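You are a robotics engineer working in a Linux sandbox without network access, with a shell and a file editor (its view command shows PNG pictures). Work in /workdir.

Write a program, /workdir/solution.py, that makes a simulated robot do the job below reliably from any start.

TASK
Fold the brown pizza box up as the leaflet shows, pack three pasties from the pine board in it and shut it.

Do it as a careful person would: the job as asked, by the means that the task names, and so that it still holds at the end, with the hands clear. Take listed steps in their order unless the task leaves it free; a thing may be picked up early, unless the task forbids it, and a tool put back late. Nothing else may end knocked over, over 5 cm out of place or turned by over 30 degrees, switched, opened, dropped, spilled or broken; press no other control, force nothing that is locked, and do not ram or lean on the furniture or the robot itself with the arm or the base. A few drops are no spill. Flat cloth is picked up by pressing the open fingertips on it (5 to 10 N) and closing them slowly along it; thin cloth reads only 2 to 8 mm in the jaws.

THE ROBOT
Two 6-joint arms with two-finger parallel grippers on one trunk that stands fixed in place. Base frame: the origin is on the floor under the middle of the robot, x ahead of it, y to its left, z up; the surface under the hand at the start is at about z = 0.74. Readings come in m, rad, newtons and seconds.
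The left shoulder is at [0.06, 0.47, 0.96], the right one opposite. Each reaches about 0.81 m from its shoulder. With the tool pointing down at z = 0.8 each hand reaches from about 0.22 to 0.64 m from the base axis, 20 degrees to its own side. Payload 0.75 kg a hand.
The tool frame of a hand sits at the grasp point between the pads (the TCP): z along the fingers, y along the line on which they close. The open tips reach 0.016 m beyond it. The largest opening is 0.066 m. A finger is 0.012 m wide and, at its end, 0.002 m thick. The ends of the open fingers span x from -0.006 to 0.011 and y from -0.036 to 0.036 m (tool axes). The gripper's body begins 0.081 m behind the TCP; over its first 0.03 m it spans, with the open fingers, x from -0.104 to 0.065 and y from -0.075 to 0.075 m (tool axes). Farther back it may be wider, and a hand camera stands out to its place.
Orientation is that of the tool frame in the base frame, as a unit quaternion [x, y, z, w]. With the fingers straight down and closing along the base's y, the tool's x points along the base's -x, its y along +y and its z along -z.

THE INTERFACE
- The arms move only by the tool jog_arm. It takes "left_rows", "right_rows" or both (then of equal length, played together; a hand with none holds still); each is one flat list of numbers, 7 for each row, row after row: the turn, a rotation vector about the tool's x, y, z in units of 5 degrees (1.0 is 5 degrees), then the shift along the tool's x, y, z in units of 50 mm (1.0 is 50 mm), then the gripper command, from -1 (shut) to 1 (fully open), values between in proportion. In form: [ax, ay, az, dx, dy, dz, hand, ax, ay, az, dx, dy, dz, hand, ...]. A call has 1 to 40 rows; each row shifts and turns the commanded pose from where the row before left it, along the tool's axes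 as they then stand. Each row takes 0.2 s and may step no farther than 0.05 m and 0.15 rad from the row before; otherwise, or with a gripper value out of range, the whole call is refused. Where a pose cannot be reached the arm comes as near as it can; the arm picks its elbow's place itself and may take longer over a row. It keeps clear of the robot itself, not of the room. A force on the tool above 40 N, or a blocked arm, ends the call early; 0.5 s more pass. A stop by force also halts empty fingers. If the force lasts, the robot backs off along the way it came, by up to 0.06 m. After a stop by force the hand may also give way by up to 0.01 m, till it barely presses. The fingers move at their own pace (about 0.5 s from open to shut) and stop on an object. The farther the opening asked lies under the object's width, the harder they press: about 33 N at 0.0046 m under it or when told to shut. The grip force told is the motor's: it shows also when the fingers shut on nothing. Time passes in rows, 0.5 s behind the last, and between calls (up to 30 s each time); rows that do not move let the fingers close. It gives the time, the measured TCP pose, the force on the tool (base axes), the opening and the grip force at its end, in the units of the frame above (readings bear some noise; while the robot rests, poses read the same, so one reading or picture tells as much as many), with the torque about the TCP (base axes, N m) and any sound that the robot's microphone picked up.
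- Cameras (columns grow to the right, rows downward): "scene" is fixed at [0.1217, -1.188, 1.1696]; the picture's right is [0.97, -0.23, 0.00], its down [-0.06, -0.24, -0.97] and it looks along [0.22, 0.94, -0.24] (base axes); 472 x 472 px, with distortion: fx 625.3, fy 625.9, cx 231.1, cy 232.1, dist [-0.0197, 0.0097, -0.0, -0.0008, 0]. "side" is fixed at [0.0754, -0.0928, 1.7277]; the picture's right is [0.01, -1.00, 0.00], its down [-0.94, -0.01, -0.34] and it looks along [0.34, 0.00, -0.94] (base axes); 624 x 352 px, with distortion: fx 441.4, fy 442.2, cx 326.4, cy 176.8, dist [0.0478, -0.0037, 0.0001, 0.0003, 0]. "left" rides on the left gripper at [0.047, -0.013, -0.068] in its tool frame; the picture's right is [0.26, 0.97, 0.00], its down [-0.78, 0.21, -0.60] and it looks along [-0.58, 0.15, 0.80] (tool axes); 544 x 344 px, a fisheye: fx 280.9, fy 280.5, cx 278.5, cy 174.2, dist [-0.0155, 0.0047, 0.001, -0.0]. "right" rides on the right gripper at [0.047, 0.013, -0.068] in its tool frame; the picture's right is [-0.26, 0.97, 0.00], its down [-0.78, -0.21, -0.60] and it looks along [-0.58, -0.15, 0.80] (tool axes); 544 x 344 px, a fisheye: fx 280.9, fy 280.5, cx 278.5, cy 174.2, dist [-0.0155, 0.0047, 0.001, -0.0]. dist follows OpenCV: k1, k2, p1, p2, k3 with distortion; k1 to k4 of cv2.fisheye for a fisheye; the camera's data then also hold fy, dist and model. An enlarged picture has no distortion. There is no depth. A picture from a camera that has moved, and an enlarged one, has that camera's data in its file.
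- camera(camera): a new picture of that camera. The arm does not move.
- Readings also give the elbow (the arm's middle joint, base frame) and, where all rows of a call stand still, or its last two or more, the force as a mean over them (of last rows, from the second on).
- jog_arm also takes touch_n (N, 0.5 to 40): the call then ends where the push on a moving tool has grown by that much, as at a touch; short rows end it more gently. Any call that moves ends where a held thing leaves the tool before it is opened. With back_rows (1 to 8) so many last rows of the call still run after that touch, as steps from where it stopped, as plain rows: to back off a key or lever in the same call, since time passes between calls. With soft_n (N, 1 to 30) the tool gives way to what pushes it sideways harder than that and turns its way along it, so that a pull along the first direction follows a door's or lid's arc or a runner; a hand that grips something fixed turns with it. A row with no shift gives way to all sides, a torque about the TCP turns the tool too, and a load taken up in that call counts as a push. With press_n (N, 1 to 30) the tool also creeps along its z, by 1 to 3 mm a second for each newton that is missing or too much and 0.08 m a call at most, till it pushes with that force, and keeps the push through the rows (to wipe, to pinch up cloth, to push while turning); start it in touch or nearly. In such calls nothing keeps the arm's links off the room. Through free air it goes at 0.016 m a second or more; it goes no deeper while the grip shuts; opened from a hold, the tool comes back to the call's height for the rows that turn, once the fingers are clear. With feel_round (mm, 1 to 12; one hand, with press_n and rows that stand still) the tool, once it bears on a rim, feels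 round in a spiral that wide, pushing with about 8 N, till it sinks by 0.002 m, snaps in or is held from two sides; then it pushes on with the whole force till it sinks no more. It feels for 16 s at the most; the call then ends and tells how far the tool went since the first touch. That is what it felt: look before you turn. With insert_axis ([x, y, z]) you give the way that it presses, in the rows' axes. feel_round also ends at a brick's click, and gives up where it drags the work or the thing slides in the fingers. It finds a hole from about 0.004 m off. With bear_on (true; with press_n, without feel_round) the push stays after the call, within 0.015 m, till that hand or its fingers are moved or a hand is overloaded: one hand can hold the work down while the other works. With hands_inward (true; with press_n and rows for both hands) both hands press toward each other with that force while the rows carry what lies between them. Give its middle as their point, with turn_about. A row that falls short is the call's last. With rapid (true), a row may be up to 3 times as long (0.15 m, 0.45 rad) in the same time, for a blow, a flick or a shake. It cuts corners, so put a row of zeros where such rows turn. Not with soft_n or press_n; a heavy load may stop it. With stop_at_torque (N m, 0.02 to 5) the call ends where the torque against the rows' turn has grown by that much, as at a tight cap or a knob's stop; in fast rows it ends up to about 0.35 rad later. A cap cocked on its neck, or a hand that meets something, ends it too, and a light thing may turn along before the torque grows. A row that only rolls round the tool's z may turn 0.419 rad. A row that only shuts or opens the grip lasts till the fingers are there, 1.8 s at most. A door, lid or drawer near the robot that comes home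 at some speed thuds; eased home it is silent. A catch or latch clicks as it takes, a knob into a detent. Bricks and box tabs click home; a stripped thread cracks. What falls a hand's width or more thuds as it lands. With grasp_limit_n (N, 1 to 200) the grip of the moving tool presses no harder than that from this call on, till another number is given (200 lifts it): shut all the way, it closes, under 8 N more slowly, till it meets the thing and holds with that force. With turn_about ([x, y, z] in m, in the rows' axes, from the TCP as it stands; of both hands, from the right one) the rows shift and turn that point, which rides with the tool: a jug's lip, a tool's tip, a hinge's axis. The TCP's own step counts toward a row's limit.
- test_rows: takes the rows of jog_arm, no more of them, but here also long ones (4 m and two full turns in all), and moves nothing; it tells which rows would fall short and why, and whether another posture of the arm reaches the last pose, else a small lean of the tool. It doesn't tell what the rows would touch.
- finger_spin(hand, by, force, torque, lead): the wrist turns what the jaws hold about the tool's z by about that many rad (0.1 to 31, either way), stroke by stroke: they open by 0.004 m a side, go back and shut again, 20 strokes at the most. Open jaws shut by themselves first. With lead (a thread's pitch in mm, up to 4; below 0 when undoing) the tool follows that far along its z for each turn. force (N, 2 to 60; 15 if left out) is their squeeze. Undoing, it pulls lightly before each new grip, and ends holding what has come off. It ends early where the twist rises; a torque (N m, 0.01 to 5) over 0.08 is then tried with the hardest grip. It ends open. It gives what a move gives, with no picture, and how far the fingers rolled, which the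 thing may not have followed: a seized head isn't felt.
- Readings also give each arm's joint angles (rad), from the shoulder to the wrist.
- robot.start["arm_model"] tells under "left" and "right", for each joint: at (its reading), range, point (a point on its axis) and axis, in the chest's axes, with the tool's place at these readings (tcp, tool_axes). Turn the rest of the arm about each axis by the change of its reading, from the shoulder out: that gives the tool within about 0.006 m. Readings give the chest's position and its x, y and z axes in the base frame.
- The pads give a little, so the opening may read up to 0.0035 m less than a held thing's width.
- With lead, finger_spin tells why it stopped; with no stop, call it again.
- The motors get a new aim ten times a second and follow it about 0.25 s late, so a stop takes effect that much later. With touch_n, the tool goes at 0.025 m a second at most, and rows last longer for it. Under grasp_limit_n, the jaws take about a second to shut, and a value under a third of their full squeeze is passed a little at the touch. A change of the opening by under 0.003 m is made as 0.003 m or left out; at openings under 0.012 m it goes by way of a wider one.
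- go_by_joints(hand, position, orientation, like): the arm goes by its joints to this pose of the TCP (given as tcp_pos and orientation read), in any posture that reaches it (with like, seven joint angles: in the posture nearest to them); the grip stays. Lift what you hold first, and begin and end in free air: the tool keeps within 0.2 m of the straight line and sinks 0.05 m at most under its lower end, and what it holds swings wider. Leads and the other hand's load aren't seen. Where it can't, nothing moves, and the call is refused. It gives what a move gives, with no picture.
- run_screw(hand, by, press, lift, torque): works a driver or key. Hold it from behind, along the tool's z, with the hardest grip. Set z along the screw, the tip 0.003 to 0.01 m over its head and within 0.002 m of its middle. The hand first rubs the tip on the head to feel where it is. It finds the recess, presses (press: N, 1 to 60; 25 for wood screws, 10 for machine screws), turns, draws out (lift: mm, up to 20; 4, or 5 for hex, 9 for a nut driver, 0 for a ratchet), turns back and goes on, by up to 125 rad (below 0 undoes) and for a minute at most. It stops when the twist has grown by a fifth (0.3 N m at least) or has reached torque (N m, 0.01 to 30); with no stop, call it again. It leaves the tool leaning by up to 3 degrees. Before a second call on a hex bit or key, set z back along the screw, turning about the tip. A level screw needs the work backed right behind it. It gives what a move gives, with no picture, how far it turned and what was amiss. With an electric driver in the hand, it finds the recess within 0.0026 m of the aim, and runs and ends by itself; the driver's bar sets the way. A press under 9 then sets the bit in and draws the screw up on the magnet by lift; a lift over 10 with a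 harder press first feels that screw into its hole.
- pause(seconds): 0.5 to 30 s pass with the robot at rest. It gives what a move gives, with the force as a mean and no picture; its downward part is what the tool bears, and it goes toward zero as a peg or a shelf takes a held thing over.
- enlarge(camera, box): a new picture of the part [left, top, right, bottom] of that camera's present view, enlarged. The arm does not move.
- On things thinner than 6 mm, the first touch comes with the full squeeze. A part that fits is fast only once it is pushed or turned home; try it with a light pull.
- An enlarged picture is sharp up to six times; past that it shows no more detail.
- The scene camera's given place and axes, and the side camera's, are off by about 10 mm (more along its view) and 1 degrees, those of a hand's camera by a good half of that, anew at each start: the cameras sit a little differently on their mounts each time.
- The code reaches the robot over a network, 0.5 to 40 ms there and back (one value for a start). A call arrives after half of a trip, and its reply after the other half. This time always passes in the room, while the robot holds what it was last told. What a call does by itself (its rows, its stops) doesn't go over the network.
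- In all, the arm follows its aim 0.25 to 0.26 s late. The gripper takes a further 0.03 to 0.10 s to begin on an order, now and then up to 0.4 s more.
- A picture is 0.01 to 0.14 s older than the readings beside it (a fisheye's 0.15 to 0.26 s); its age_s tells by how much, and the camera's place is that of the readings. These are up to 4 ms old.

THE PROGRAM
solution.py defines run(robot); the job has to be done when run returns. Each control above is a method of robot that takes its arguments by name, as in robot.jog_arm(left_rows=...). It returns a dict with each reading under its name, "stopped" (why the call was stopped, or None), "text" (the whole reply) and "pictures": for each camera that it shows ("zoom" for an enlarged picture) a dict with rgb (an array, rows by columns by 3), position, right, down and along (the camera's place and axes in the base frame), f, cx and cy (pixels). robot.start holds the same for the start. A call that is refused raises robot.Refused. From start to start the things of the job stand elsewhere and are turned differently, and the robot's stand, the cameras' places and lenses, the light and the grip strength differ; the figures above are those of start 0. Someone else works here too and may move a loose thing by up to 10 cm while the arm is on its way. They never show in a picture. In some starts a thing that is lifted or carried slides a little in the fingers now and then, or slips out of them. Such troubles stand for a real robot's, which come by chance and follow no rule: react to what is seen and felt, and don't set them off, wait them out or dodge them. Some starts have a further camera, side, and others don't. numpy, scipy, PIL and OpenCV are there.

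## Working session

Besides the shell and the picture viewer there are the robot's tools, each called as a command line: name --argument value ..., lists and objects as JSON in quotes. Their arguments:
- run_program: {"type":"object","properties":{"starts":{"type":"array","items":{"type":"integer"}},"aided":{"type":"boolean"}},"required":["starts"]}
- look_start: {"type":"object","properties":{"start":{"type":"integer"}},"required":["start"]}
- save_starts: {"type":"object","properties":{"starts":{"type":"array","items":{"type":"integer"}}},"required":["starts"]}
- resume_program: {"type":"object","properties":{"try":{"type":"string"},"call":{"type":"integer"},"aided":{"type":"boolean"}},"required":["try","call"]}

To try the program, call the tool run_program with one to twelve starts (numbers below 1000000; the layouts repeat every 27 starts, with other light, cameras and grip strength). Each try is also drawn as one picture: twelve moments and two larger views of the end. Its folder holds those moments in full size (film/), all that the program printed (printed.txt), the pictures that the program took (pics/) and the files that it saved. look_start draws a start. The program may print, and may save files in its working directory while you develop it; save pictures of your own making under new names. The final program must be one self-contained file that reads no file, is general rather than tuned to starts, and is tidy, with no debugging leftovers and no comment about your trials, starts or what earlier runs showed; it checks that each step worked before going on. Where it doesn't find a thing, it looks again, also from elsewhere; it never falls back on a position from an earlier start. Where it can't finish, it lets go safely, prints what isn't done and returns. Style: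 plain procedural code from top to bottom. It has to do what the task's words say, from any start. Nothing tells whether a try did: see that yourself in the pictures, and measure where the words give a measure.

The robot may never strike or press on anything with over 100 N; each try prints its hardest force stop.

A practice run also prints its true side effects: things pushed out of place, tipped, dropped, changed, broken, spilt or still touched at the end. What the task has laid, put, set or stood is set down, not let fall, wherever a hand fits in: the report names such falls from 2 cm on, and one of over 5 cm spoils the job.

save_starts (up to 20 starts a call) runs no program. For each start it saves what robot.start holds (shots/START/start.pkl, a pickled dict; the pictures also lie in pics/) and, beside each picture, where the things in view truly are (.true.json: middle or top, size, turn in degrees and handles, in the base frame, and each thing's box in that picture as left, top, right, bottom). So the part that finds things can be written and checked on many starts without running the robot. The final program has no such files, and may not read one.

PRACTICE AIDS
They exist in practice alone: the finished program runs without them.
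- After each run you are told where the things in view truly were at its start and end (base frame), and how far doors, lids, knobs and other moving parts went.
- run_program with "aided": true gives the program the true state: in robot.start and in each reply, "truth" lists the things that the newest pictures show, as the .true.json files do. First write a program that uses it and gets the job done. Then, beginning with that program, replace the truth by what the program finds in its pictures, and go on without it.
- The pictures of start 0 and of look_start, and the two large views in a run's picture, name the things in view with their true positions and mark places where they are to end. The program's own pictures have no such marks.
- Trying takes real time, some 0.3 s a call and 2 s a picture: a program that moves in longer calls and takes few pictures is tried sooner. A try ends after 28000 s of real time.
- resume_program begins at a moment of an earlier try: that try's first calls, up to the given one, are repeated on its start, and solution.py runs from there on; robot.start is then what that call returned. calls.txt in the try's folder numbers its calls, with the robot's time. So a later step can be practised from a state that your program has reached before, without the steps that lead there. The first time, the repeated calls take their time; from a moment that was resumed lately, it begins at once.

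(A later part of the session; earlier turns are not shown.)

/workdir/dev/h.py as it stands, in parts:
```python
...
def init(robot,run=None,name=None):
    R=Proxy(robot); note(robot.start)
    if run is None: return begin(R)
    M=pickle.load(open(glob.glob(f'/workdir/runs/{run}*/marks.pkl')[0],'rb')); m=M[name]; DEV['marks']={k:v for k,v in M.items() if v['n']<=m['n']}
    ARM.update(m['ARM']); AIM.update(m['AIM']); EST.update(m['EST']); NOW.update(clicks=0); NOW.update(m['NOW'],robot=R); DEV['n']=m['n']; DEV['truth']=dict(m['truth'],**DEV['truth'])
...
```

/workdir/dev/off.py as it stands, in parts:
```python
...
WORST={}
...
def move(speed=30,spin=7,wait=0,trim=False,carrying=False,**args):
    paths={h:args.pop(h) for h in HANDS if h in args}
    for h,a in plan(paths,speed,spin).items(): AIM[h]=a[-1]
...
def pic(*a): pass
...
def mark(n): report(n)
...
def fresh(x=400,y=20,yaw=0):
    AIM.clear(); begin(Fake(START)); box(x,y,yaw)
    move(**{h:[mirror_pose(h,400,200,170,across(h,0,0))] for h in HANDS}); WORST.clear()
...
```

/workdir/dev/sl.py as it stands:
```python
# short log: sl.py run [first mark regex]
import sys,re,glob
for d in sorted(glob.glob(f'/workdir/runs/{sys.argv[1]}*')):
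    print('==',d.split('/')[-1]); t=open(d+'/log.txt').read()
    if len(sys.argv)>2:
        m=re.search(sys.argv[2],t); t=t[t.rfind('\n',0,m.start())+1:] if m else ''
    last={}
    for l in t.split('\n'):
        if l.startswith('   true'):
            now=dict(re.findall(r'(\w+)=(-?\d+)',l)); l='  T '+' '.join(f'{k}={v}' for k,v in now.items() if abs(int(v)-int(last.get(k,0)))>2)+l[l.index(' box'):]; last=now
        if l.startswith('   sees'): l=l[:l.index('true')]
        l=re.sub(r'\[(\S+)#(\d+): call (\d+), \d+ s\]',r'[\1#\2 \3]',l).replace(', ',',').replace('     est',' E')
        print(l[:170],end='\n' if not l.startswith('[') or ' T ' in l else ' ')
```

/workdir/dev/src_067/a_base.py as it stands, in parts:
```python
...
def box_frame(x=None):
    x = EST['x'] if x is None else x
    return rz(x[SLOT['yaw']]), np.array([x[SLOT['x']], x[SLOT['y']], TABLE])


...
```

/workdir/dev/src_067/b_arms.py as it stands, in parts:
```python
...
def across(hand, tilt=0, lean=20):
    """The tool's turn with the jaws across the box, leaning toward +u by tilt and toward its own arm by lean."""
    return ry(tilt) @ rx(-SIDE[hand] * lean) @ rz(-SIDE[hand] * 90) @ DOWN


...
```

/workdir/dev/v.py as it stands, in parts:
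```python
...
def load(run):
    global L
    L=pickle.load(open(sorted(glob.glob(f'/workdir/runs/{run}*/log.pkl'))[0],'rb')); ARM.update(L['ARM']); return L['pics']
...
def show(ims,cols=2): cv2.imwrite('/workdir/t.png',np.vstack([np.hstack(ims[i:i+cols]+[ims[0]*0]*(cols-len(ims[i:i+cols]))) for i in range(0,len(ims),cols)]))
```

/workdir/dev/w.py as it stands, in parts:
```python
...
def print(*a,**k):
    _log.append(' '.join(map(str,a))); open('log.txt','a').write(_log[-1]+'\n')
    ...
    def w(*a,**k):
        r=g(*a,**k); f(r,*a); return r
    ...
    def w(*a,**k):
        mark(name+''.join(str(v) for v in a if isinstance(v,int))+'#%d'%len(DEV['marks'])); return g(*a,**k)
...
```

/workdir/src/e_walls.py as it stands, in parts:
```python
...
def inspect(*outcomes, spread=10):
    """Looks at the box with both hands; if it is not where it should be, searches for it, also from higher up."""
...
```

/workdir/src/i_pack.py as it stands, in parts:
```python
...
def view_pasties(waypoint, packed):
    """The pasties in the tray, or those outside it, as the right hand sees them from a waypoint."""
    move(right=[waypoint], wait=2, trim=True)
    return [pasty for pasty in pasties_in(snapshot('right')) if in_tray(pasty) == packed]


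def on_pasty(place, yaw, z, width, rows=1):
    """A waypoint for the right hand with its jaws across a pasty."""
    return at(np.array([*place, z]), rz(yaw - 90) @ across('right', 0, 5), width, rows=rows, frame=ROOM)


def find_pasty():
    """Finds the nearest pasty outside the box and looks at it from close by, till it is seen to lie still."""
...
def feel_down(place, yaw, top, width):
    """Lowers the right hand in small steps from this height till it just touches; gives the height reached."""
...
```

resume_program --try "067_start14" --call 212 --aided true

```text
start 14: the program ran to its end; ended at 468 s after 16 calls; force stops 0; side effects: none; picture: runs/069_start14/film.png
truly, at the start (base frame, m): brown pizza box middle [0.333, -0.034, 0.741], turned 9.0 degrees; pasty middle [0.434, -0.317, 0.764], turned -95.0 degrees; brown pizza box inside top [0.333, -0.032, 0.743], turned 9.0 degrees; pasty middle [0.514, -0.316, 0.764], turned -87.0 degrees; pasty middle [0.354, -0.317, 0.764], turned -84.0 degrees; brown pizza box back wall middle [0.315, 0.085, 0.741], turned to -0.0 degrees (shut 90.0, open 0.0); brown pizza box right side middle [0.448, -0.016, 0.741], turned to 0.0 degrees (shut 90.0, open 0.0); brown pizza box right back ear middle [0.429, 0.103, 0.741], turned to 0.0 degrees (shut 90.0, open 0.0); pine board middle [0.434, -0.317, 0.746], turned -90.0 degrees; brown pizza box left side middle [0.219, -0.052, 0.741], turned to 0.0 degrees (shut 90.0, open 0.0); brown pizza box left back ear middle [0.201, 0.067, 0.741], turned to 0.0 degrees (shut 90.0, open 0.0); brown pizza box front wall middle [0.352, -0.153, 0.741], turned to -0.0 degrees (shut 90.0, open 0.0); brown pizza box lid middle [0.297, 0.2, 0.741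], turned to 0.0 degrees (shut 90.0, open 0.0); brown pizza box right front ear middle [0.466, -0.137, 0.741], turned to -0.0 degrees (shut 90.0, open 0.0); brown pizza box wall top middle [0.356, -0.18, 0.741], turned to -0.0 degrees (shut 90.0, open 0.0); brown pizza box right lid wing middle [0.401, 0.219, 0.741], turned to 0.0 degrees (shut 90.0, open 0.0)
truly, at the end (base frame, m): brown pizza box middle [0.402, 0.018, 0.741], turned -2.0 degrees; pasty middle [0.434, -0.317, 0.764], turned -95.0 degrees; brown pizza box inside top [0.402, 0.02, 0.743], turned -2.0 degrees; pasty middle [0.514, -0.316, 0.764], turned -87.0 degrees; pasty middle [0.354, -0.317, 0.764], turned -84.0 degrees; brown pizza box wall top middle [0.399, -0.075, 0.79], turned to 90.0 degrees (shut 90.0, open 0.0); brown pizza box lid flap middle [0.412, 0.329, 0.872], turned to -1.3 degrees (shut 90.0, open 0.0); brown pizza box left side middle [0.31, 0.021, 0.766], turned to 89.2 degrees (shut 90.0, open 0.0); brown pizza box inner wall middle [0.399, -0.071, 0.766], turned to 89.2 degrees (shut 90.0, open 0.0); brown pizza box front wall middle [0.398, -0.079, 0.766], turned to 89.4 degrees (shut 90.0, open 0.0); brown pizza box left front ear middle [0.336, -0.073, 0.766], turned to 89.6 degrees (shut 90.0, open 0.0); brown pizza box right side middle [0.493, 0.015, 0.766], turned to 89.2 degrees (shut 90.0, open 0.0); brown pizza box left back ear middle [0.34, 0.114, 0.766], turned to 88.1 degrees (shut 90.0, open 0.0); brown pizza box right back ear middle [0.47, 0.112, 0.766], turned to 84.0 degrees (shut 90.0, open 0.0); brown pizza box back wall middle [0.405, 0.135, 0.755], turned to 32.7 degrees (shut 90.0, open 0.0); brown pizza box left lid wing middle [0.323, 0.229, 0.832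], turned to 96.0 degrees (shut 90.0, open 0.0)
truly, parts that move: brown pizza box back wall turns from 90 (shut) to 0 (open) degrees: -0 at the start, -0 to 36.9 on the way, 32.7 at the end; brown pizza box right side turns from 90 (shut) to 0 (open) degrees: 0 at the start, 0 to 89.2 on the way, 89.2 at the end; brown pizza box right back ear turns from 90 (shut) to 0 (open) degrees: 0 at the start, 0 to 84.6 on the way, 84 at the end; brown pizza box left side turns from 90 (shut) to 0 (open) degrees: 0 at the start, 0 to 89.2 on the way, 89.2 at the end; brown pizza box left back ear turns from 90 (shut) to 0 (open) degrees: 0 at the start, 0 to 88.1 on the way, 88.1 at the end; brown pizza box front wall turns from 90 (shut) to 0 (open) degrees: -0 at the start, -0 to 89.4 on the way, 89.4 at the end; brown pizza box lid turns from 90 (shut) to 0 (open) degrees: 0 at the start, -2.3 to 0 on the way, -1.1 at the end; brown pizza box right front ear turns from 90 (shut) to 0 (open) degrees: -0 at the start, -0 to -0 on the way, -0 at the end
     est 228  far wing=96 [(220, 2), (112, 2)]
[end: call 228, 468 s]
   true fr=89 ri=90 in=89 ba=33 ne=89 nfe=90 nbe=88 nw=96 fa=89 ffe=90 fbe=84 fw=96 box 402,18,-2 est 403.9,21.0,-1.4
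```

```bash
cd /workdir; python dev/sl.py 069
```

```text
== 069_start14
[squeeze_wing-1#21 212]   T fr=89 ri=90 in=89 ba=35 ne=89 nfe=90 nbe=88 nw=96 fa=89 ffe=90 fbe=84 fw=128 box 401,18,-2 est 402.9,20.2,-1.6
 E 220  near wing=96 [(204,1),(106,3)]
[squeeze_wing1#22 220]   T fw=96 box 402,18,-2 est 403.9,21.0,-1.4
 E 228  far wing=96 [(220,2),(112,2)]
[end: call 228,468 s]   T  box 402,18,-2 est 403.9,21.0,-1.4
[(434,-317,764,-95,0),(514,-316,764,-87,0),(354,-317,764,-84,0)] 
```

```bash
cd /workdir; cat dev/off.py | head -60; grep -n "carry_pasty\|^\[pack\|^\[shut" runs/067_start16/log.txt; cat > solution.py <<'E'
exec(open('/workdir/dev/h.py').read()); exec(open('/workdir/dev/w.py').read())
def drop(u,v,gy):
    pasty = find_pasty(); place, yaw = pasty['place'], pasty['yaw']
    z = feel_down(place, yaw, BOARD + 6, OPEN)
    move(right=[on_pasty(place, yaw, z, 0)], wait=8, grasp_limit_n=4)
    goal=box_frame()[1][:2]+(u,v)
    move(right=[on_pasty(place, yaw, 72, 0)], speed=12)
    move(right=[on_pasty(goal, gy, 72, 0)], speed=25, wait=2)
    move(right=[on_pasty(goal, gy, 72, 60)], wait=5)
    inspect(); view_pasties(at(np.array([0, -75, 170]), across('right', 0, 0), OPEN), True); pic('side'); mark('dropped%d'%u)
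@guarded
def run(robot):
    init(robot,'067_start16',[k for k in pickle.load(open('/workdir/runs/067_start16/marks.pkl','rb')) if k.startswith('carry')][0])
    drop(-50,-78,90); drop(50,-108,90); drop(20,-70,20)
E
```

```text
exec(open('/workdir/dev/h.py').read())
OFFLINE=1
from scipy.spatial import cKDTree, ConvexHull
def surf(V,step=4):
    V=np.array(V,float); o=[]
    for s in ConvexHull(V).simplices:
        a,b,c=V[s]; n=int(max(np.linalg.norm(b-a),np.linalg.norm(c-a),np.linalg.norm(c-b))/step)+1
        o+=[a+(b-a)*i/n+(c-a)*j/n for i in range(n+1) for j in range(n+1-i)]
    return np.unique(np.round(np.array(o)/step*2)*step/2 if step>3 else np.round(o,1),axis=0)
def rect(x0,x1,y0,y1,z): return [(x,y,z) for x in (x0,x1) for y in (y0,y1)]
FING=surf(rect(-2.7,7.7,0,2,16)+rect(-24,29,6.5,32,-48),3); CARR=surf(rect(-22,27,2,36,-48)+rect(-20,24,0,40,-92),6)
BODY=np.vstack([surf(rect(-20,25,-55,55,-81)+rect(-20,25,-55,55,-100),7),surf(rect(-28,28,-38,38,-100)+rect(-28,28,-38,38,-215),8)])
BLOCK=surf([(x,y,z) for x,z in ((-104,-100),(-113,-122),(-75,-138),(-28,-132),(-28,-115)) for y in (-23,23)],6)
CAM=surf(rect(36,65,-12,12,-60)+rect(25,60,-12,12,-88),6)
def parts(h,q,w):
    p,R,_=true_pose(h,q); P={}
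    for f in (-1,1): P['finger%+d'%f]=(FING+[0,w/2,0])*[1,f,1]; P['carr%+d'%f]=(CARR+[0,w/2,0])*[1,f,1]
    P.update(body=BODY,block=BLOCK,cam=CAM+[0,-13*SIDE[h],0])
    return {k:v@R.T+p for k,v in P.items()}
def panel_dist(P,name,frames):
    r,t=frames[name]; L=(P-t)@r; c=np.array(PANELS[name][3],np.float32); dz=np.abs(L[:,2]-1.5)-1.5
    lo,hi=c.min(0),c.max(0); bb=np.maximum(np.maximum(lo-L[:,:2],L[:,:2]-hi),0); d=np.hypot(np.linalg.norm(bb,axis=1),np.maximum(dz,0))
    k=np.argsort(d)[:150]
    return min(np.hypot(max(0,-cv2.pointPolygonTest(c,(float(a),float(b)),True)),max(z,0)) for (a,b),z in zip(L[k,:2],dz[k]))
def near(h,lim=10,skip=()):
    F=panel_frames(EST['x']); o=[]
    for k,P in parts(h,AIM[h]['q'],AIM[h]['w']).items():
        for n in NAMES:
            if n in skip: continue
            d=panel_dist(P,n,F)
            if d<lim: o.append(f'{k}|{n}:{d:.0f}')
    return ' '.join(o)
WORST={}
def audit(aims):
    n=len(next(iter(aims.values())))
    def low(k,v,info=''):
        if v<WORST.get(k,(1e9,))[0]: WORST[k]=(v,info)
    for i in sorted(set([*range(1,n,2),n-1])):
        a={h:aims[h][i] if h in aims else AIM[h] for h in HANDS}; C={}
        for h in HANDS:
            q=a[h]['q']; P=parts(h,q,a[h]['w']); C[h]=np.vstack(list(P.values()))[::2]
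            if h not in aims: continue
            m=np.minimum(q-ARM[h]['range'][:,0],ARM[h]['range'][:,1]-q); low(h[0]+' limit',m.min()*57.3,f'j{m.argmin()}'); low(h[0]+' q5',q[4]*57.3)
            low('stand',np.hypot(np.maximum(C[h][:,0]-165,0),np.maximum(C[h][:,2]-830,0)).min(),h[0])
            for k in P:
                if not k.startswith('finger'): low('table',P[k][:,2].min()-740,h[0]+k)
        low('hands',cKDTree(C['left']).query(C['right'],distance_upper_bound=150)[0].min())
def report(tag=''):
    print(tag,' '.join(f'{k}={v[0]:.0f}{v[1]}' for k,v in sorted(WORST.items()))); WORST.clear()
_plan=plan
def plan(*a):
    aims=_plan(*a); audit(aims); return aims
def move(speed=30,spin=7,wait=0,trim=False,carrying=False,**args):
    paths={h:args.pop(h) for h in HANDS if h in args}
    for h,a in plan(paths,speed,spin).items(): AIM[h]=a[-1]
def read_joints(h): return AIM[h]['q'] if h in AIM else _rj(h)
def opening(h): return AIM[h]['w']
def look(*a,**k): return True
def pic(*a): pass
def sh(*a): pass
71:[pack#23: call 222, 462 s]
75:[carry_pasty#24: call 232, 477 s]
83:[carry_pasty#25: call 255, 511 s]
91:[carry_pasty#26: call 277, 543 s]
99:[shut#27: call 300, 579 s]
```

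resume_program --try "067_start16" --call 232 --aided true

```text
start 16: the program ran to its end; ended at 533 s after 40 calls; force stops 1, the hardest at 40 N; side effects: oven box roll is still touched; picture: runs/070_start16/film.png
truly, at the start (base frame, m): brown pizza box middle [0.376, 0.008, 0.741], turned -22.0 degrees; pasty middle [0.373, -0.308, 0.764], turned -85.0 degrees; brown pizza box inside top [0.377, 0.01, 0.743], turned -22.0 degrees; pasty middle [0.533, -0.311, 0.764], turned -88.0 degrees; pasty middle [0.453, -0.31, 0.764], turned -96.0 degrees; pine board middle [0.453, -0.31, 0.746], turned -91.0 degrees; brown pizza box left side middle [0.269, 0.052, 0.741], turned to 0.0 degrees (shut 90.0, open 0.0); brown pizza box inner wall middle [0.31, -0.154, 0.741], turned to 0.0 degrees (shut 90.0, open 0.0); brown pizza box left front ear middle [0.223, -0.062, 0.741], turned to -0.0 degrees (shut 90.0, open 0.0); brown pizza box front wall middle [0.331, -0.104, 0.741], turned to -0.0 degrees (shut 90.0, open 0.0); brown pizza box wall top middle [0.32, -0.129, 0.741], turned to -0.0 degrees (shut 90.0, open 0.0); brown pizza box left back ear middle [0.314, 0.163, 0.741], turned to 0.0 degrees (shut 90.0, open 0.0); brown pizza box right front ear middle [0.437, -0.149, 0.741], turned to -0.0 degrees (shut 90.0, open 0.0); brown pizza box back wall middle [0.421, 0.12, 0.741], turned to -0.0 degrees (shut 90.0, open 0.0); brown pizza box right side middle [0.483, -0.035, 0.741], turned to 0.0 degrees (shut 90.0, open 0.0); brown pizza box right back ear middle [0.528, 0.076, 0.741], turned to 0.0 degrees (shut 90.0, open 0.0)
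truly, at the end (base frame, m): brown pizza box middle [0.391, -0.051, 0.741], turned 2.0 degrees; pasty middle [0.347, -0.115, 0.781], turned -82.0 degrees; brown pizza box inside top [0.391, -0.05, 0.743], turned 2.0 degrees; pasty middle [0.487, -0.176, 0.752], turned -155.0 degrees; pasty middle [0.533, -0.311, 0.764], turned -88.0 degrees; brown pizza box wall top middle [0.394, -0.144, 0.79], turned to 88.9 degrees (shut 90.0, open 0.0); brown pizza box front wall middle [0.394, -0.148, 0.766], turned to 90.2 degrees (shut 90.0, open 0.0); brown pizza box inner wall middle [0.394, -0.141, 0.766], turned to 90.2 degrees (shut 90.0, open 0.0); brown pizza box right side middle [0.482, -0.048, 0.766], turned to 89.2 degrees (shut 90.0, open 0.0); pine board middle [0.453, -0.31, 0.746], turned -91.0 degrees; brown pizza box left front ear middle [0.331, -0.147, 0.766], turned to 90.4 degrees (shut 90.0, open 0.0); brown pizza box lid flap middle [0.38, 0.24, 0.881], turned to 63.8 degrees (shut 90.0, open 0.0); brown pizza box right back ear middle [0.452, 0.045, 0.766], turned to 88.0 degrees (shut 90.0, open 0.0); brown pizza box left side middle [0.299, -0.055, 0.766], turned to 89.2 degrees (shut 90.0, open 0.0); brown pizza box left lid wing middle [0.298, 0.154, 0.832], turned to 95.9 degrees (shut 90.0, open 0.0); brown pizza box back wall middle [0.387, 0.065, 0.754], turned to 32.5 degrees (shut 90.0, open 0.0)
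truly, parts that move: brown pizza box left side turns from 90 (shut) to 0 (open) degrees: 0 at the start, 0 to 146.2 on the way, 89.2 at the end; brown pizza box inner wall turns from 90 (shut) to 0 (open) degrees: 0 at the start, 0 to 112.2 on the way, 90.2 at the end; brown pizza box left front ear turns from 90 (shut) to 0 (open) degrees: -0 at the start, -26.6 to 154.5 on the way, 90.4 at the end; brown pizza box front wall turns from 90 (shut) to 0 (open) degrees: -0 at the start, -0 to 90.5 on the way, 90.2 at the end; brown pizza box wall top turns from 90 (shut) to 0 (open) degrees: -0 at the start, -0.2 to 97.5 on the way, 88.9 at the end; brown pizza box left back ear turns from 90 (shut) to 0 (open) degrees: 0 at the start, -27.9 to 169.5 on the way, 88.3 at the end; brown pizza box right front ear turns from 90 (shut) to 0 (open) degrees: -0 at the start, -11.7 to 166.5 on the way, 90.5 at the end; brown pizza box back wall turns from 90 (shut) to 0 (open) degrees: -0 at the start, -0 to 50.7 on the way, 32.5 at the end
                                        ~~~~^^^^^^^^^^^
  File "solution.py", line 4, in drop
    z = feel_down(place, yaw, BOARD + 6, OPEN)
  File "<string>", line 10, in w
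  File "/workdir/src/i_pac
[end: call 272, 533 s]
   true fr=90 ri=89 in=90 ba=32 fl=64 ne=89 nfe=90 nbe=88 nw=96 fa=89 ffe=90 fbe=88 fw=96 box 391,-51,2 est 381.3,-53.7,-0.4
```

```bash
cd /workdir; grep -v "^   true\|felt" runs/070*/log.txt | tr -d ' ' | cut -c1-200; cat > dev/t9.py <<'E'
exec(open('/workdir/dev/v.py').read())
import sys
P=load(sys.argv[1]); M=pickle.load(open(glob.glob(f'/workdir/runs/{sys.argv[1]}*/marks.pkl')[0],'rb'))
ns=[m['n']-1 for k,m in M.items() if k.startswith('drop')]
show([e['pic']['rgb'][...,::-1] for e in P if e['n'] in ns],3)
E
python dev/t9.py 070; sed -n 60,200p dev/off.py
```

```text
sees234[(375,-306,94,92,45,3424),(455,-307,86,93,46,3480),(534,-309,93,94,44,3330)]true[(373,-308,764,-85,0),(533,-311,764,-88,0),(453,-310,764,-96,0)]
sees236[(375,-307,94,92,45,3269),(453,-307,92,91,48,2553),(534,-313,78,89,55,3570)]true[(373,-308,764,-85,0),(533,-311,764,-88,0),(453,-310,764,-96,0)]
est246[(214,3),(115,4)]
sees248[(331,-126,77,65,48,2470)]true[(334,-123,781,-85,44),(533,-311,764,-88,0),(453,-310,764,-96,0)]
[dropped-50:call249,500s]
sees251[(454,-308,85,92,46,3501),(533,-310,94,95,45,3366)]true[(334,-123,781,-85,44),(533,-311,764,-88,0),(453,-310,764,-96,0)]
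sees253[(454,-309,83,91,46,3321),(533,-309,95,92,45,2457)]true[(334,-123,781,-85,44),(533,-311,764,-88,0),(453,-310,764,-96,0)]
est264[(202,11),(115,5)]
sees266[(331,-125,77,64,48,2463)]true[(334,-122,781,-85,44),(487,-176,752,-155,0),(533,-311,764,-88,0)]
[dropped50:call267,524s]
sees269[(484,-179,27,85,46,3057),(534,-309,93,93,46,3415)]true[(334,-122,781,-85,44),(487,-176,752,-155,0),(533,-311,764,-88,0)]
sees271[(482,-178,25,85,39,2646),(536,-311,98,93,50,3438)]true[(334,-122,781,-85,44),(487,-176,752,-155,0),(533,-311,764,-88,0)]
!!272stoppedinrow11(righthand):theforceonthetoolpasseditslimitat40N(thereadingsarefromafterthestop);thecommandedposeisnowthemeasuredone
~~~~^^^^^^^^^^^
File"solution.py",line4,indrop
z=feel_down(place,yaw,BOARD+6,OPEN)
File"<string>",line10,inw
File"/workdir/src/i_pack.py",line93,infeel_down
move(right=[on_pasty(place,yaw,z,width)forzin(top+30,top)],speed=10,wait=2,carrying=True)
~~~~^^^^^^^^^^^^^^^^^^^^^^^^^^^^^^^^^^^^^^^^^^^^^^^^^^^^^^^^^^^^^^^^^^^^^^^^^^^^^^^^^^^^^^^^^^^^^^^^^^
File"/workdir/src/b_arms.py",line159,inmove
raiseTrouble(stop)
<run_path>.Trouble:stoppedinrow11(righthand):theforceonthetoolpasseditslimitat40N(thereadingsarefromafterthestop);thecommandedposeisnowthemeasuredone

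[end:call272,533s]
[(347,-115,781,-82,43),(487,-176,752,-155,0),(533,-311,764,-88,0)]
def sh(*a): pass
def angles(): pass
def mark(n): report(n)
class Fake:
    Refused=Exception
    def __init__(s,st): s.start=st
def _rj(hand): return inverse(hand,*read_pose(hand),np.array(NOW['reading'][hand+'_joint angles'])[JOINTS])[0]
def box(x,y,yaw=0):
    for k,v in zip(('x','y','yaw'),(x,y,yaw)): expect(k,v)
def fresh(x=400,y=20,yaw=0):
    AIM.clear(); begin(Fake(START)); box(x,y,yaw)
    move(**{h:[mirror_pose(h,400,200,170,across(h,0,0))] for h in HANDS}); WORST.clear()
START=pickle.load(open('/workdir/shots/8/start.pkl','rb')); fresh()
def solve(h,w):
    best=None
    for q6 in (0,-1.5,1.5):
        q,ok=joints_for(h,w['p'],w['R'],np.array([SIDE[h]*0.7,0.5,1.0,0,1.4,q6]))
        if np.abs(forward(h,q)[0]-w['p']).max()<0.5:
            q[5]=(q[5]+np.pi)%(2*np.pi)-np.pi
            m=np.minimum(q-ARM[h]['range'][:,0],ARM[h]['range'][:,1]-q).min()
            if best is None or m>best[0]: best=(m,q)
    return best or (-9,None)
```

View /workdir/t.png

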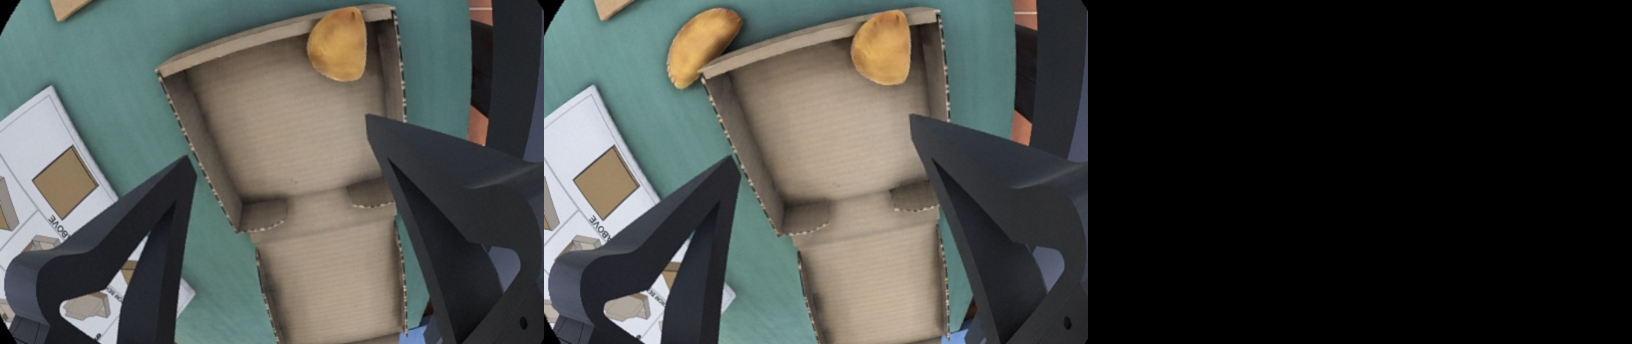

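```bash
cd /workdir; cat > /tmp/r.py <<'E'
exec(open('/workdir/dev/off.py').read())
print('range',np.degrees(ARM['right']['range']).round().tolist())
def m(place,yaw,zs=(3,85)):
    o=[]
    for z in zs:
        fresh(380,-55)
        try:
            move(right=[at(np.array([400,-340,220]),across('right',0,-10),OPEN,frame=ROOM)]); WORST.clear(); move(right=[on_pasty(np.array(place),yaw,z,OPEN)])
            o.append((WORST['r limit'][0],WORST['r limit'][1],WORST['stand'][0]))
        except Trouble: o.append((-99,'',0))
    return '%3.0f%s/%3.0f'%(min(o)[0],min(o)[1],min(x[2] for x in o))
for place in ((380,-1),(380,30),(380,55),(380,74),(350,74),(240,-320),(240,-220),(330,-180),(480,-180),(600,-300),(640,-320),(600,-400),(400,-450)):
    print(place,*[f'{y}:{m(place,y)}' for y in (-40,0,45,90,135,179)])
E
python /tmp/r.py
```

```text
range [[-175.0, 175.0], [-104.0, 70.0], [2.0, 178.0], [-175.0, 175.0], [-105.0, 126.0], [-175.0, 175.0]]
(380, -1) -40: 11j1/144 0: 14j1/145 45: 15j1/142 90: 15j1/143 135: 12j1/135 179:  9j1/123
(380, 30) -40:  1j1/144 0:  6j1/145 45:  8j1/142 90:  8j1/143 135:  4j1/135 179:-99/  0
(380, 55) -40:-99/  0 0:-99/  0 45:-99/  0 90:-99/  0 135:-99/  0 179:-99/  0
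(380, 74) -40:-99/  0 0:-99/  0 45:-99/  0 90:-99/  0 135:-99/  0 179:-99/  0
(350, 74) -40:-99/  0 0:-99/  0 45:-99/  0 90:-99/  0 135:-99/  0 179:-99/  0
(240, -320) -40: 32j2/  4 0: 30j2/  5 45: 29j2/  2 90: 30j2/  3 135: 33j2/ 13 179: 27j5/ 37
(240, -220) -40: 48j4/  4 0: 46j2/  5 45: 44j2/  2 90: 45j2/  3 135: 47j2/ 13 179: 42j5/ 37
(330, -180) -40: 40j1/ 94 0: 41j1/ 95 45: 41j1/ 92 90: 41j1/ 93 135: 40j1/ 88 179: 38j5/ 77
(480, -180) -40: 24j1/226 0: 26j1/224 45: 26j1/219 90: 25j1/223 135: 23j1/222 179: 21j1/211
(600, -300) -40: 14j1/241 0: 15j1/243 45: 15j1/245 90: 13j1/245 135: 10j1/245 179:  7j1/243
(640, -320) -40:  4j1/243 0:  7j1/246 45:  6j1/248 90:  2j1/247 135:-99/  0 179:-99/  0
(600, -400) -40: 19j1/241 0: 20j1/243 45: 19j1/244 90: 17j1/244 135: 15j1/244 179:  3j5/243
(400, -450) -40: 47j1/164 0: 48j1/164 45: 47j1/162 90: 46j1/163 135: 37j5/154 179:-99/  0
```

```bash
cd /workdir; ls; ls src dev; cat src/i_pack.py
```

```text
dev
leaf.png
m_scene0.png
m_scene1.png
m_scene2.png
m_side0.png
m_side1.png
m_side2.png
pics
runs
shots
solution.py
src
start0
summ.py
t.png
tops0.png
tops1.png
dev:
__pycache__
an.py
cal1.py
cal12.pkl
cal2.py
cal8.pkl
cam.py
crop.py
dev_solution.py
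ed.py
f1.py
f2.py
fmax.py
geo.py
h.py
kin.py
lg.py
mont.py
mosaic.py
off.py
p.py
reach.py
sl.py
solution_066.py
src_054
src_059
src_065
src_067
step.py
sysid.py
sysid2.py
sysid3.py
t1.py
t2.py
t3.py
t4.py
t5.py
t6.py
t7.py
t8.py
t9.py
tops.py
true_poses.npy
v.py
vis.py
w.py
x.py

src:
a_base.py
b_arms.py
c_sight.py
d_start.py
e_walls.py
f_front.py
g_lid.py
i_pack.py
k_shut.py
m_run.py
# ---------------------------------------------------------------- the pasties

BOARD = 12.0
PASTY = np.array([47.0, 23.0])                            # half its length and half its width
LAYOUT = ((-33, -26, 90), (33, -26, 90), (0, 54, 0))      # u, v and the yaw of a pasty's long axis


def outline_of(points):
    """Place, yaw and size of a patch of points."""
    axes = np.linalg.eigh(np.cov(points.T))[1][:, ::-1]
    low, high = (points @ axes).min(0), (points @ axes).max(0)
    return dict(place=axes @ (low + high) / 2, yaw=np.degrees(np.arctan2(axes[1, 0], axes[0, 0])) % 180, size=high - low, points=points)


def spread_about(points, place, yaw):
    """How far points lie from a pasty's middle, its edge being 1."""
    return np.linalg.norm((points - place) @ rz(yaw)[:2, :2] / PASTY, axis=1)


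def split(points, count):
    """Shares a patch of points out among this many pasties that touch each other."""
    fits = []
    for yaw in range(0, 180, 15 if count > 1 else 180):
        owners = np.argsort(np.argsort(points @ rz(yaw)[:2, 0])) * count // len(points)
        for _ in range(8):
            parts = [outline_of(points[owners == i]) for i in range(count) if (owners == i).sum() > 20]
            spreads = np.array([spread_about(points, part['points'].mean(0), part['yaw']) for part in parts])
            owners = spreads.argmin(0)
        fits.append(((spreads.min(0) ** 4).sum(), parts))
    return min(fits, key=lambda fit: fit[0])[1]


def pasties_in(picture):
    """The pasties that a picture shows; what reaches over the table's near edge is the floor."""
    cell, corner = 1.5, np.array([195, -560])
    grid = np.mgrid[0:320, 0:520].transpose(1, 2, 0) * cell + corner
    pixels = project(picture, viewpoint(picture, EST['x'])[0], np.dstack([grid, np.full(grid.shape[:2], TABLE + 18)]))
    mask = ndimage.binary_opening(ndimage.binary_fill_holes(sample(picture['pasty'], pixels) > 0.5), iterations=2)
    labels, count = ndimage.label(mask)
    found = []
    for points in [grid[labels == label] for label in range(1, count + 1)]:
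        share = len(points) * cell ** 2 / (np.pi * PASTY.prod())
        if 0.2 < share < 3.5 and points[:, 0].min() > corner[0] + 3:
            found += split(points, max(1, int(share + 0.6)))
    return found


def in_tray(pasty):
    axes, origin = box_frame()
    return np.abs((pasty['place'] - origin[:2]) @ axes[:2, :2]).max() < 92


def view_pasties(waypoint, packed):
    """The pasties in the tray, or those outside it, as the right hand sees them from a waypoint."""
    move(right=[waypoint], wait=2, trim=True)
    return [pasty for pasty in pasties_in(snapshot('right')) if in_tray(pasty) == packed]


def on_pasty(place, yaw, z, width, rows=1):
    """A waypoint for the right hand with its jaws across a pasty."""
    return at(np.array([*place, z]), rz(yaw - 90) @ across('right', 0, 5), width, rows=rows, frame=ROOM)


def find_pasty():
    """Finds the nearest pasty outside the box and looks at it from close by, till it is seen to lie still."""
    for x, y in ((400, -340), (330, -300), (470, -300), (400, -420)):
        seen = view_pasties(at(np.array([x, y, 220]), across('right', 0, -10), OPEN, frame=ROOM), False)
        pasty = min(seen, key=lambda p: p['place'][0], default=None)
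        for _ in range(3):
            if pasty is None:
                break
            before = pasty['place']
            seen = view_pasties(on_pasty(before - 40 * rz(pasty['yaw'])[:2, 0], pasty['yaw'], 85, OPEN), False)
            pasty = min(seen, key=lambda p: np.linalg.norm(p['place'] - before), default=None)
            if pasty and np.linalg.norm(pasty['place'] - before) < 15 and pasty['size'][1] < 58:
                return pasty
    raise Trouble('no further pasty was found')


def free_place(packed):
    """The place and yaw for the next pasty: as in the layout, or as near to that as those in the tray allow."""
    axes, origin = box_frame()
    taken = np.vstack([np.zeros((0, 2))] + [(p['points'] - origin[:2]) @ axes[:2, :2] for p in packed])
    options = [(0.1 * i, *spot) for i, spot in enumerate(LAYOUT)]
    options += [(3, u, v, 90) for u in range(-35, 36, 10) for v in range(-30, 41, 10)]
    options += [(3, u, v, 0) for u in range(-30, 31, 10) for v in range(-36, 55, 10) if v < 35 or abs(u) < 15]
    _, u, v, yaw = min(options, key=lambda o: o[0] + (spread_about(taken, o[1:3], o[3]) < 1.1).sum() / 10)
    return origin[:2] + axes[:2, :2] @ (u, v), yaw + known('yaw')


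def feel_down(place, yaw, top, width):
    """Lowers the right hand in small steps from this height till it just touches; gives the height reached."""
    move(right=[on_pasty(place, yaw, z, width) for z in (top + 30, top)], speed=10, wait=2, carrying=True)
    free = NOW['reading']['right_force'][2]
    for z in np.arange(top - 1.5, -8, -1.5):
        move(right=[on_pasty(place, yaw, z, width)], wait=2, carrying=True)
        if NOW['reading']['right_force'][2] > max(free, 2.5) + 2.5:
            return z
    raise Trouble('the fingers feel nothing under them')


def carry_pasty(goal, goal_yaw):
    """Takes a pasty with a light grip, lifts it just over the wall and sets it down in the tray."""
    pasty = find_pasty()
    place, yaw = pasty['place'], pasty['yaw']
    z = feel_down(place, yaw, BOARD + 6, OPEN)
    move(right=[on_pasty(place, yaw, z, 0)], wait=8, grasp_limit_n=4)
    width = opening('right')
    if not 30 < width < 56:
        raise Trouble('the pasty is not in the jaws')
    move(right=[on_pasty(place, yaw, 72, 0)], speed=12, carrying=True)
    move(right=[on_pasty(goal, goal_yaw, 72, 0)], speed=25, wait=2, trim=True, carrying=True)
    if opening('right') < 25:
        raise Trouble('the pasty slipped out')
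    z = feel_down(goal, goal_yaw, CARD + 8, 0)
    move(right=[on_pasty(goal, goal_yaw, z + 1, width + 8, 4)], wait=1)
    move(right=[on_pasty(goal, goal_yaw, 70, width + 8)], speed=12, grasp_limit_n=200)


def pack():
    for _ in range(9):
        shift_box(380, -55)
        packed = view_pasties(at(np.array([0, -75, 170]), across('right', 0, 0), OPEN), True)
        if len(packed) >= 3:
            return
        attempt(carry_pasty, *free_place(packed))
        inspect()
    raise Trouble('the three pasties are not all in the box')
```

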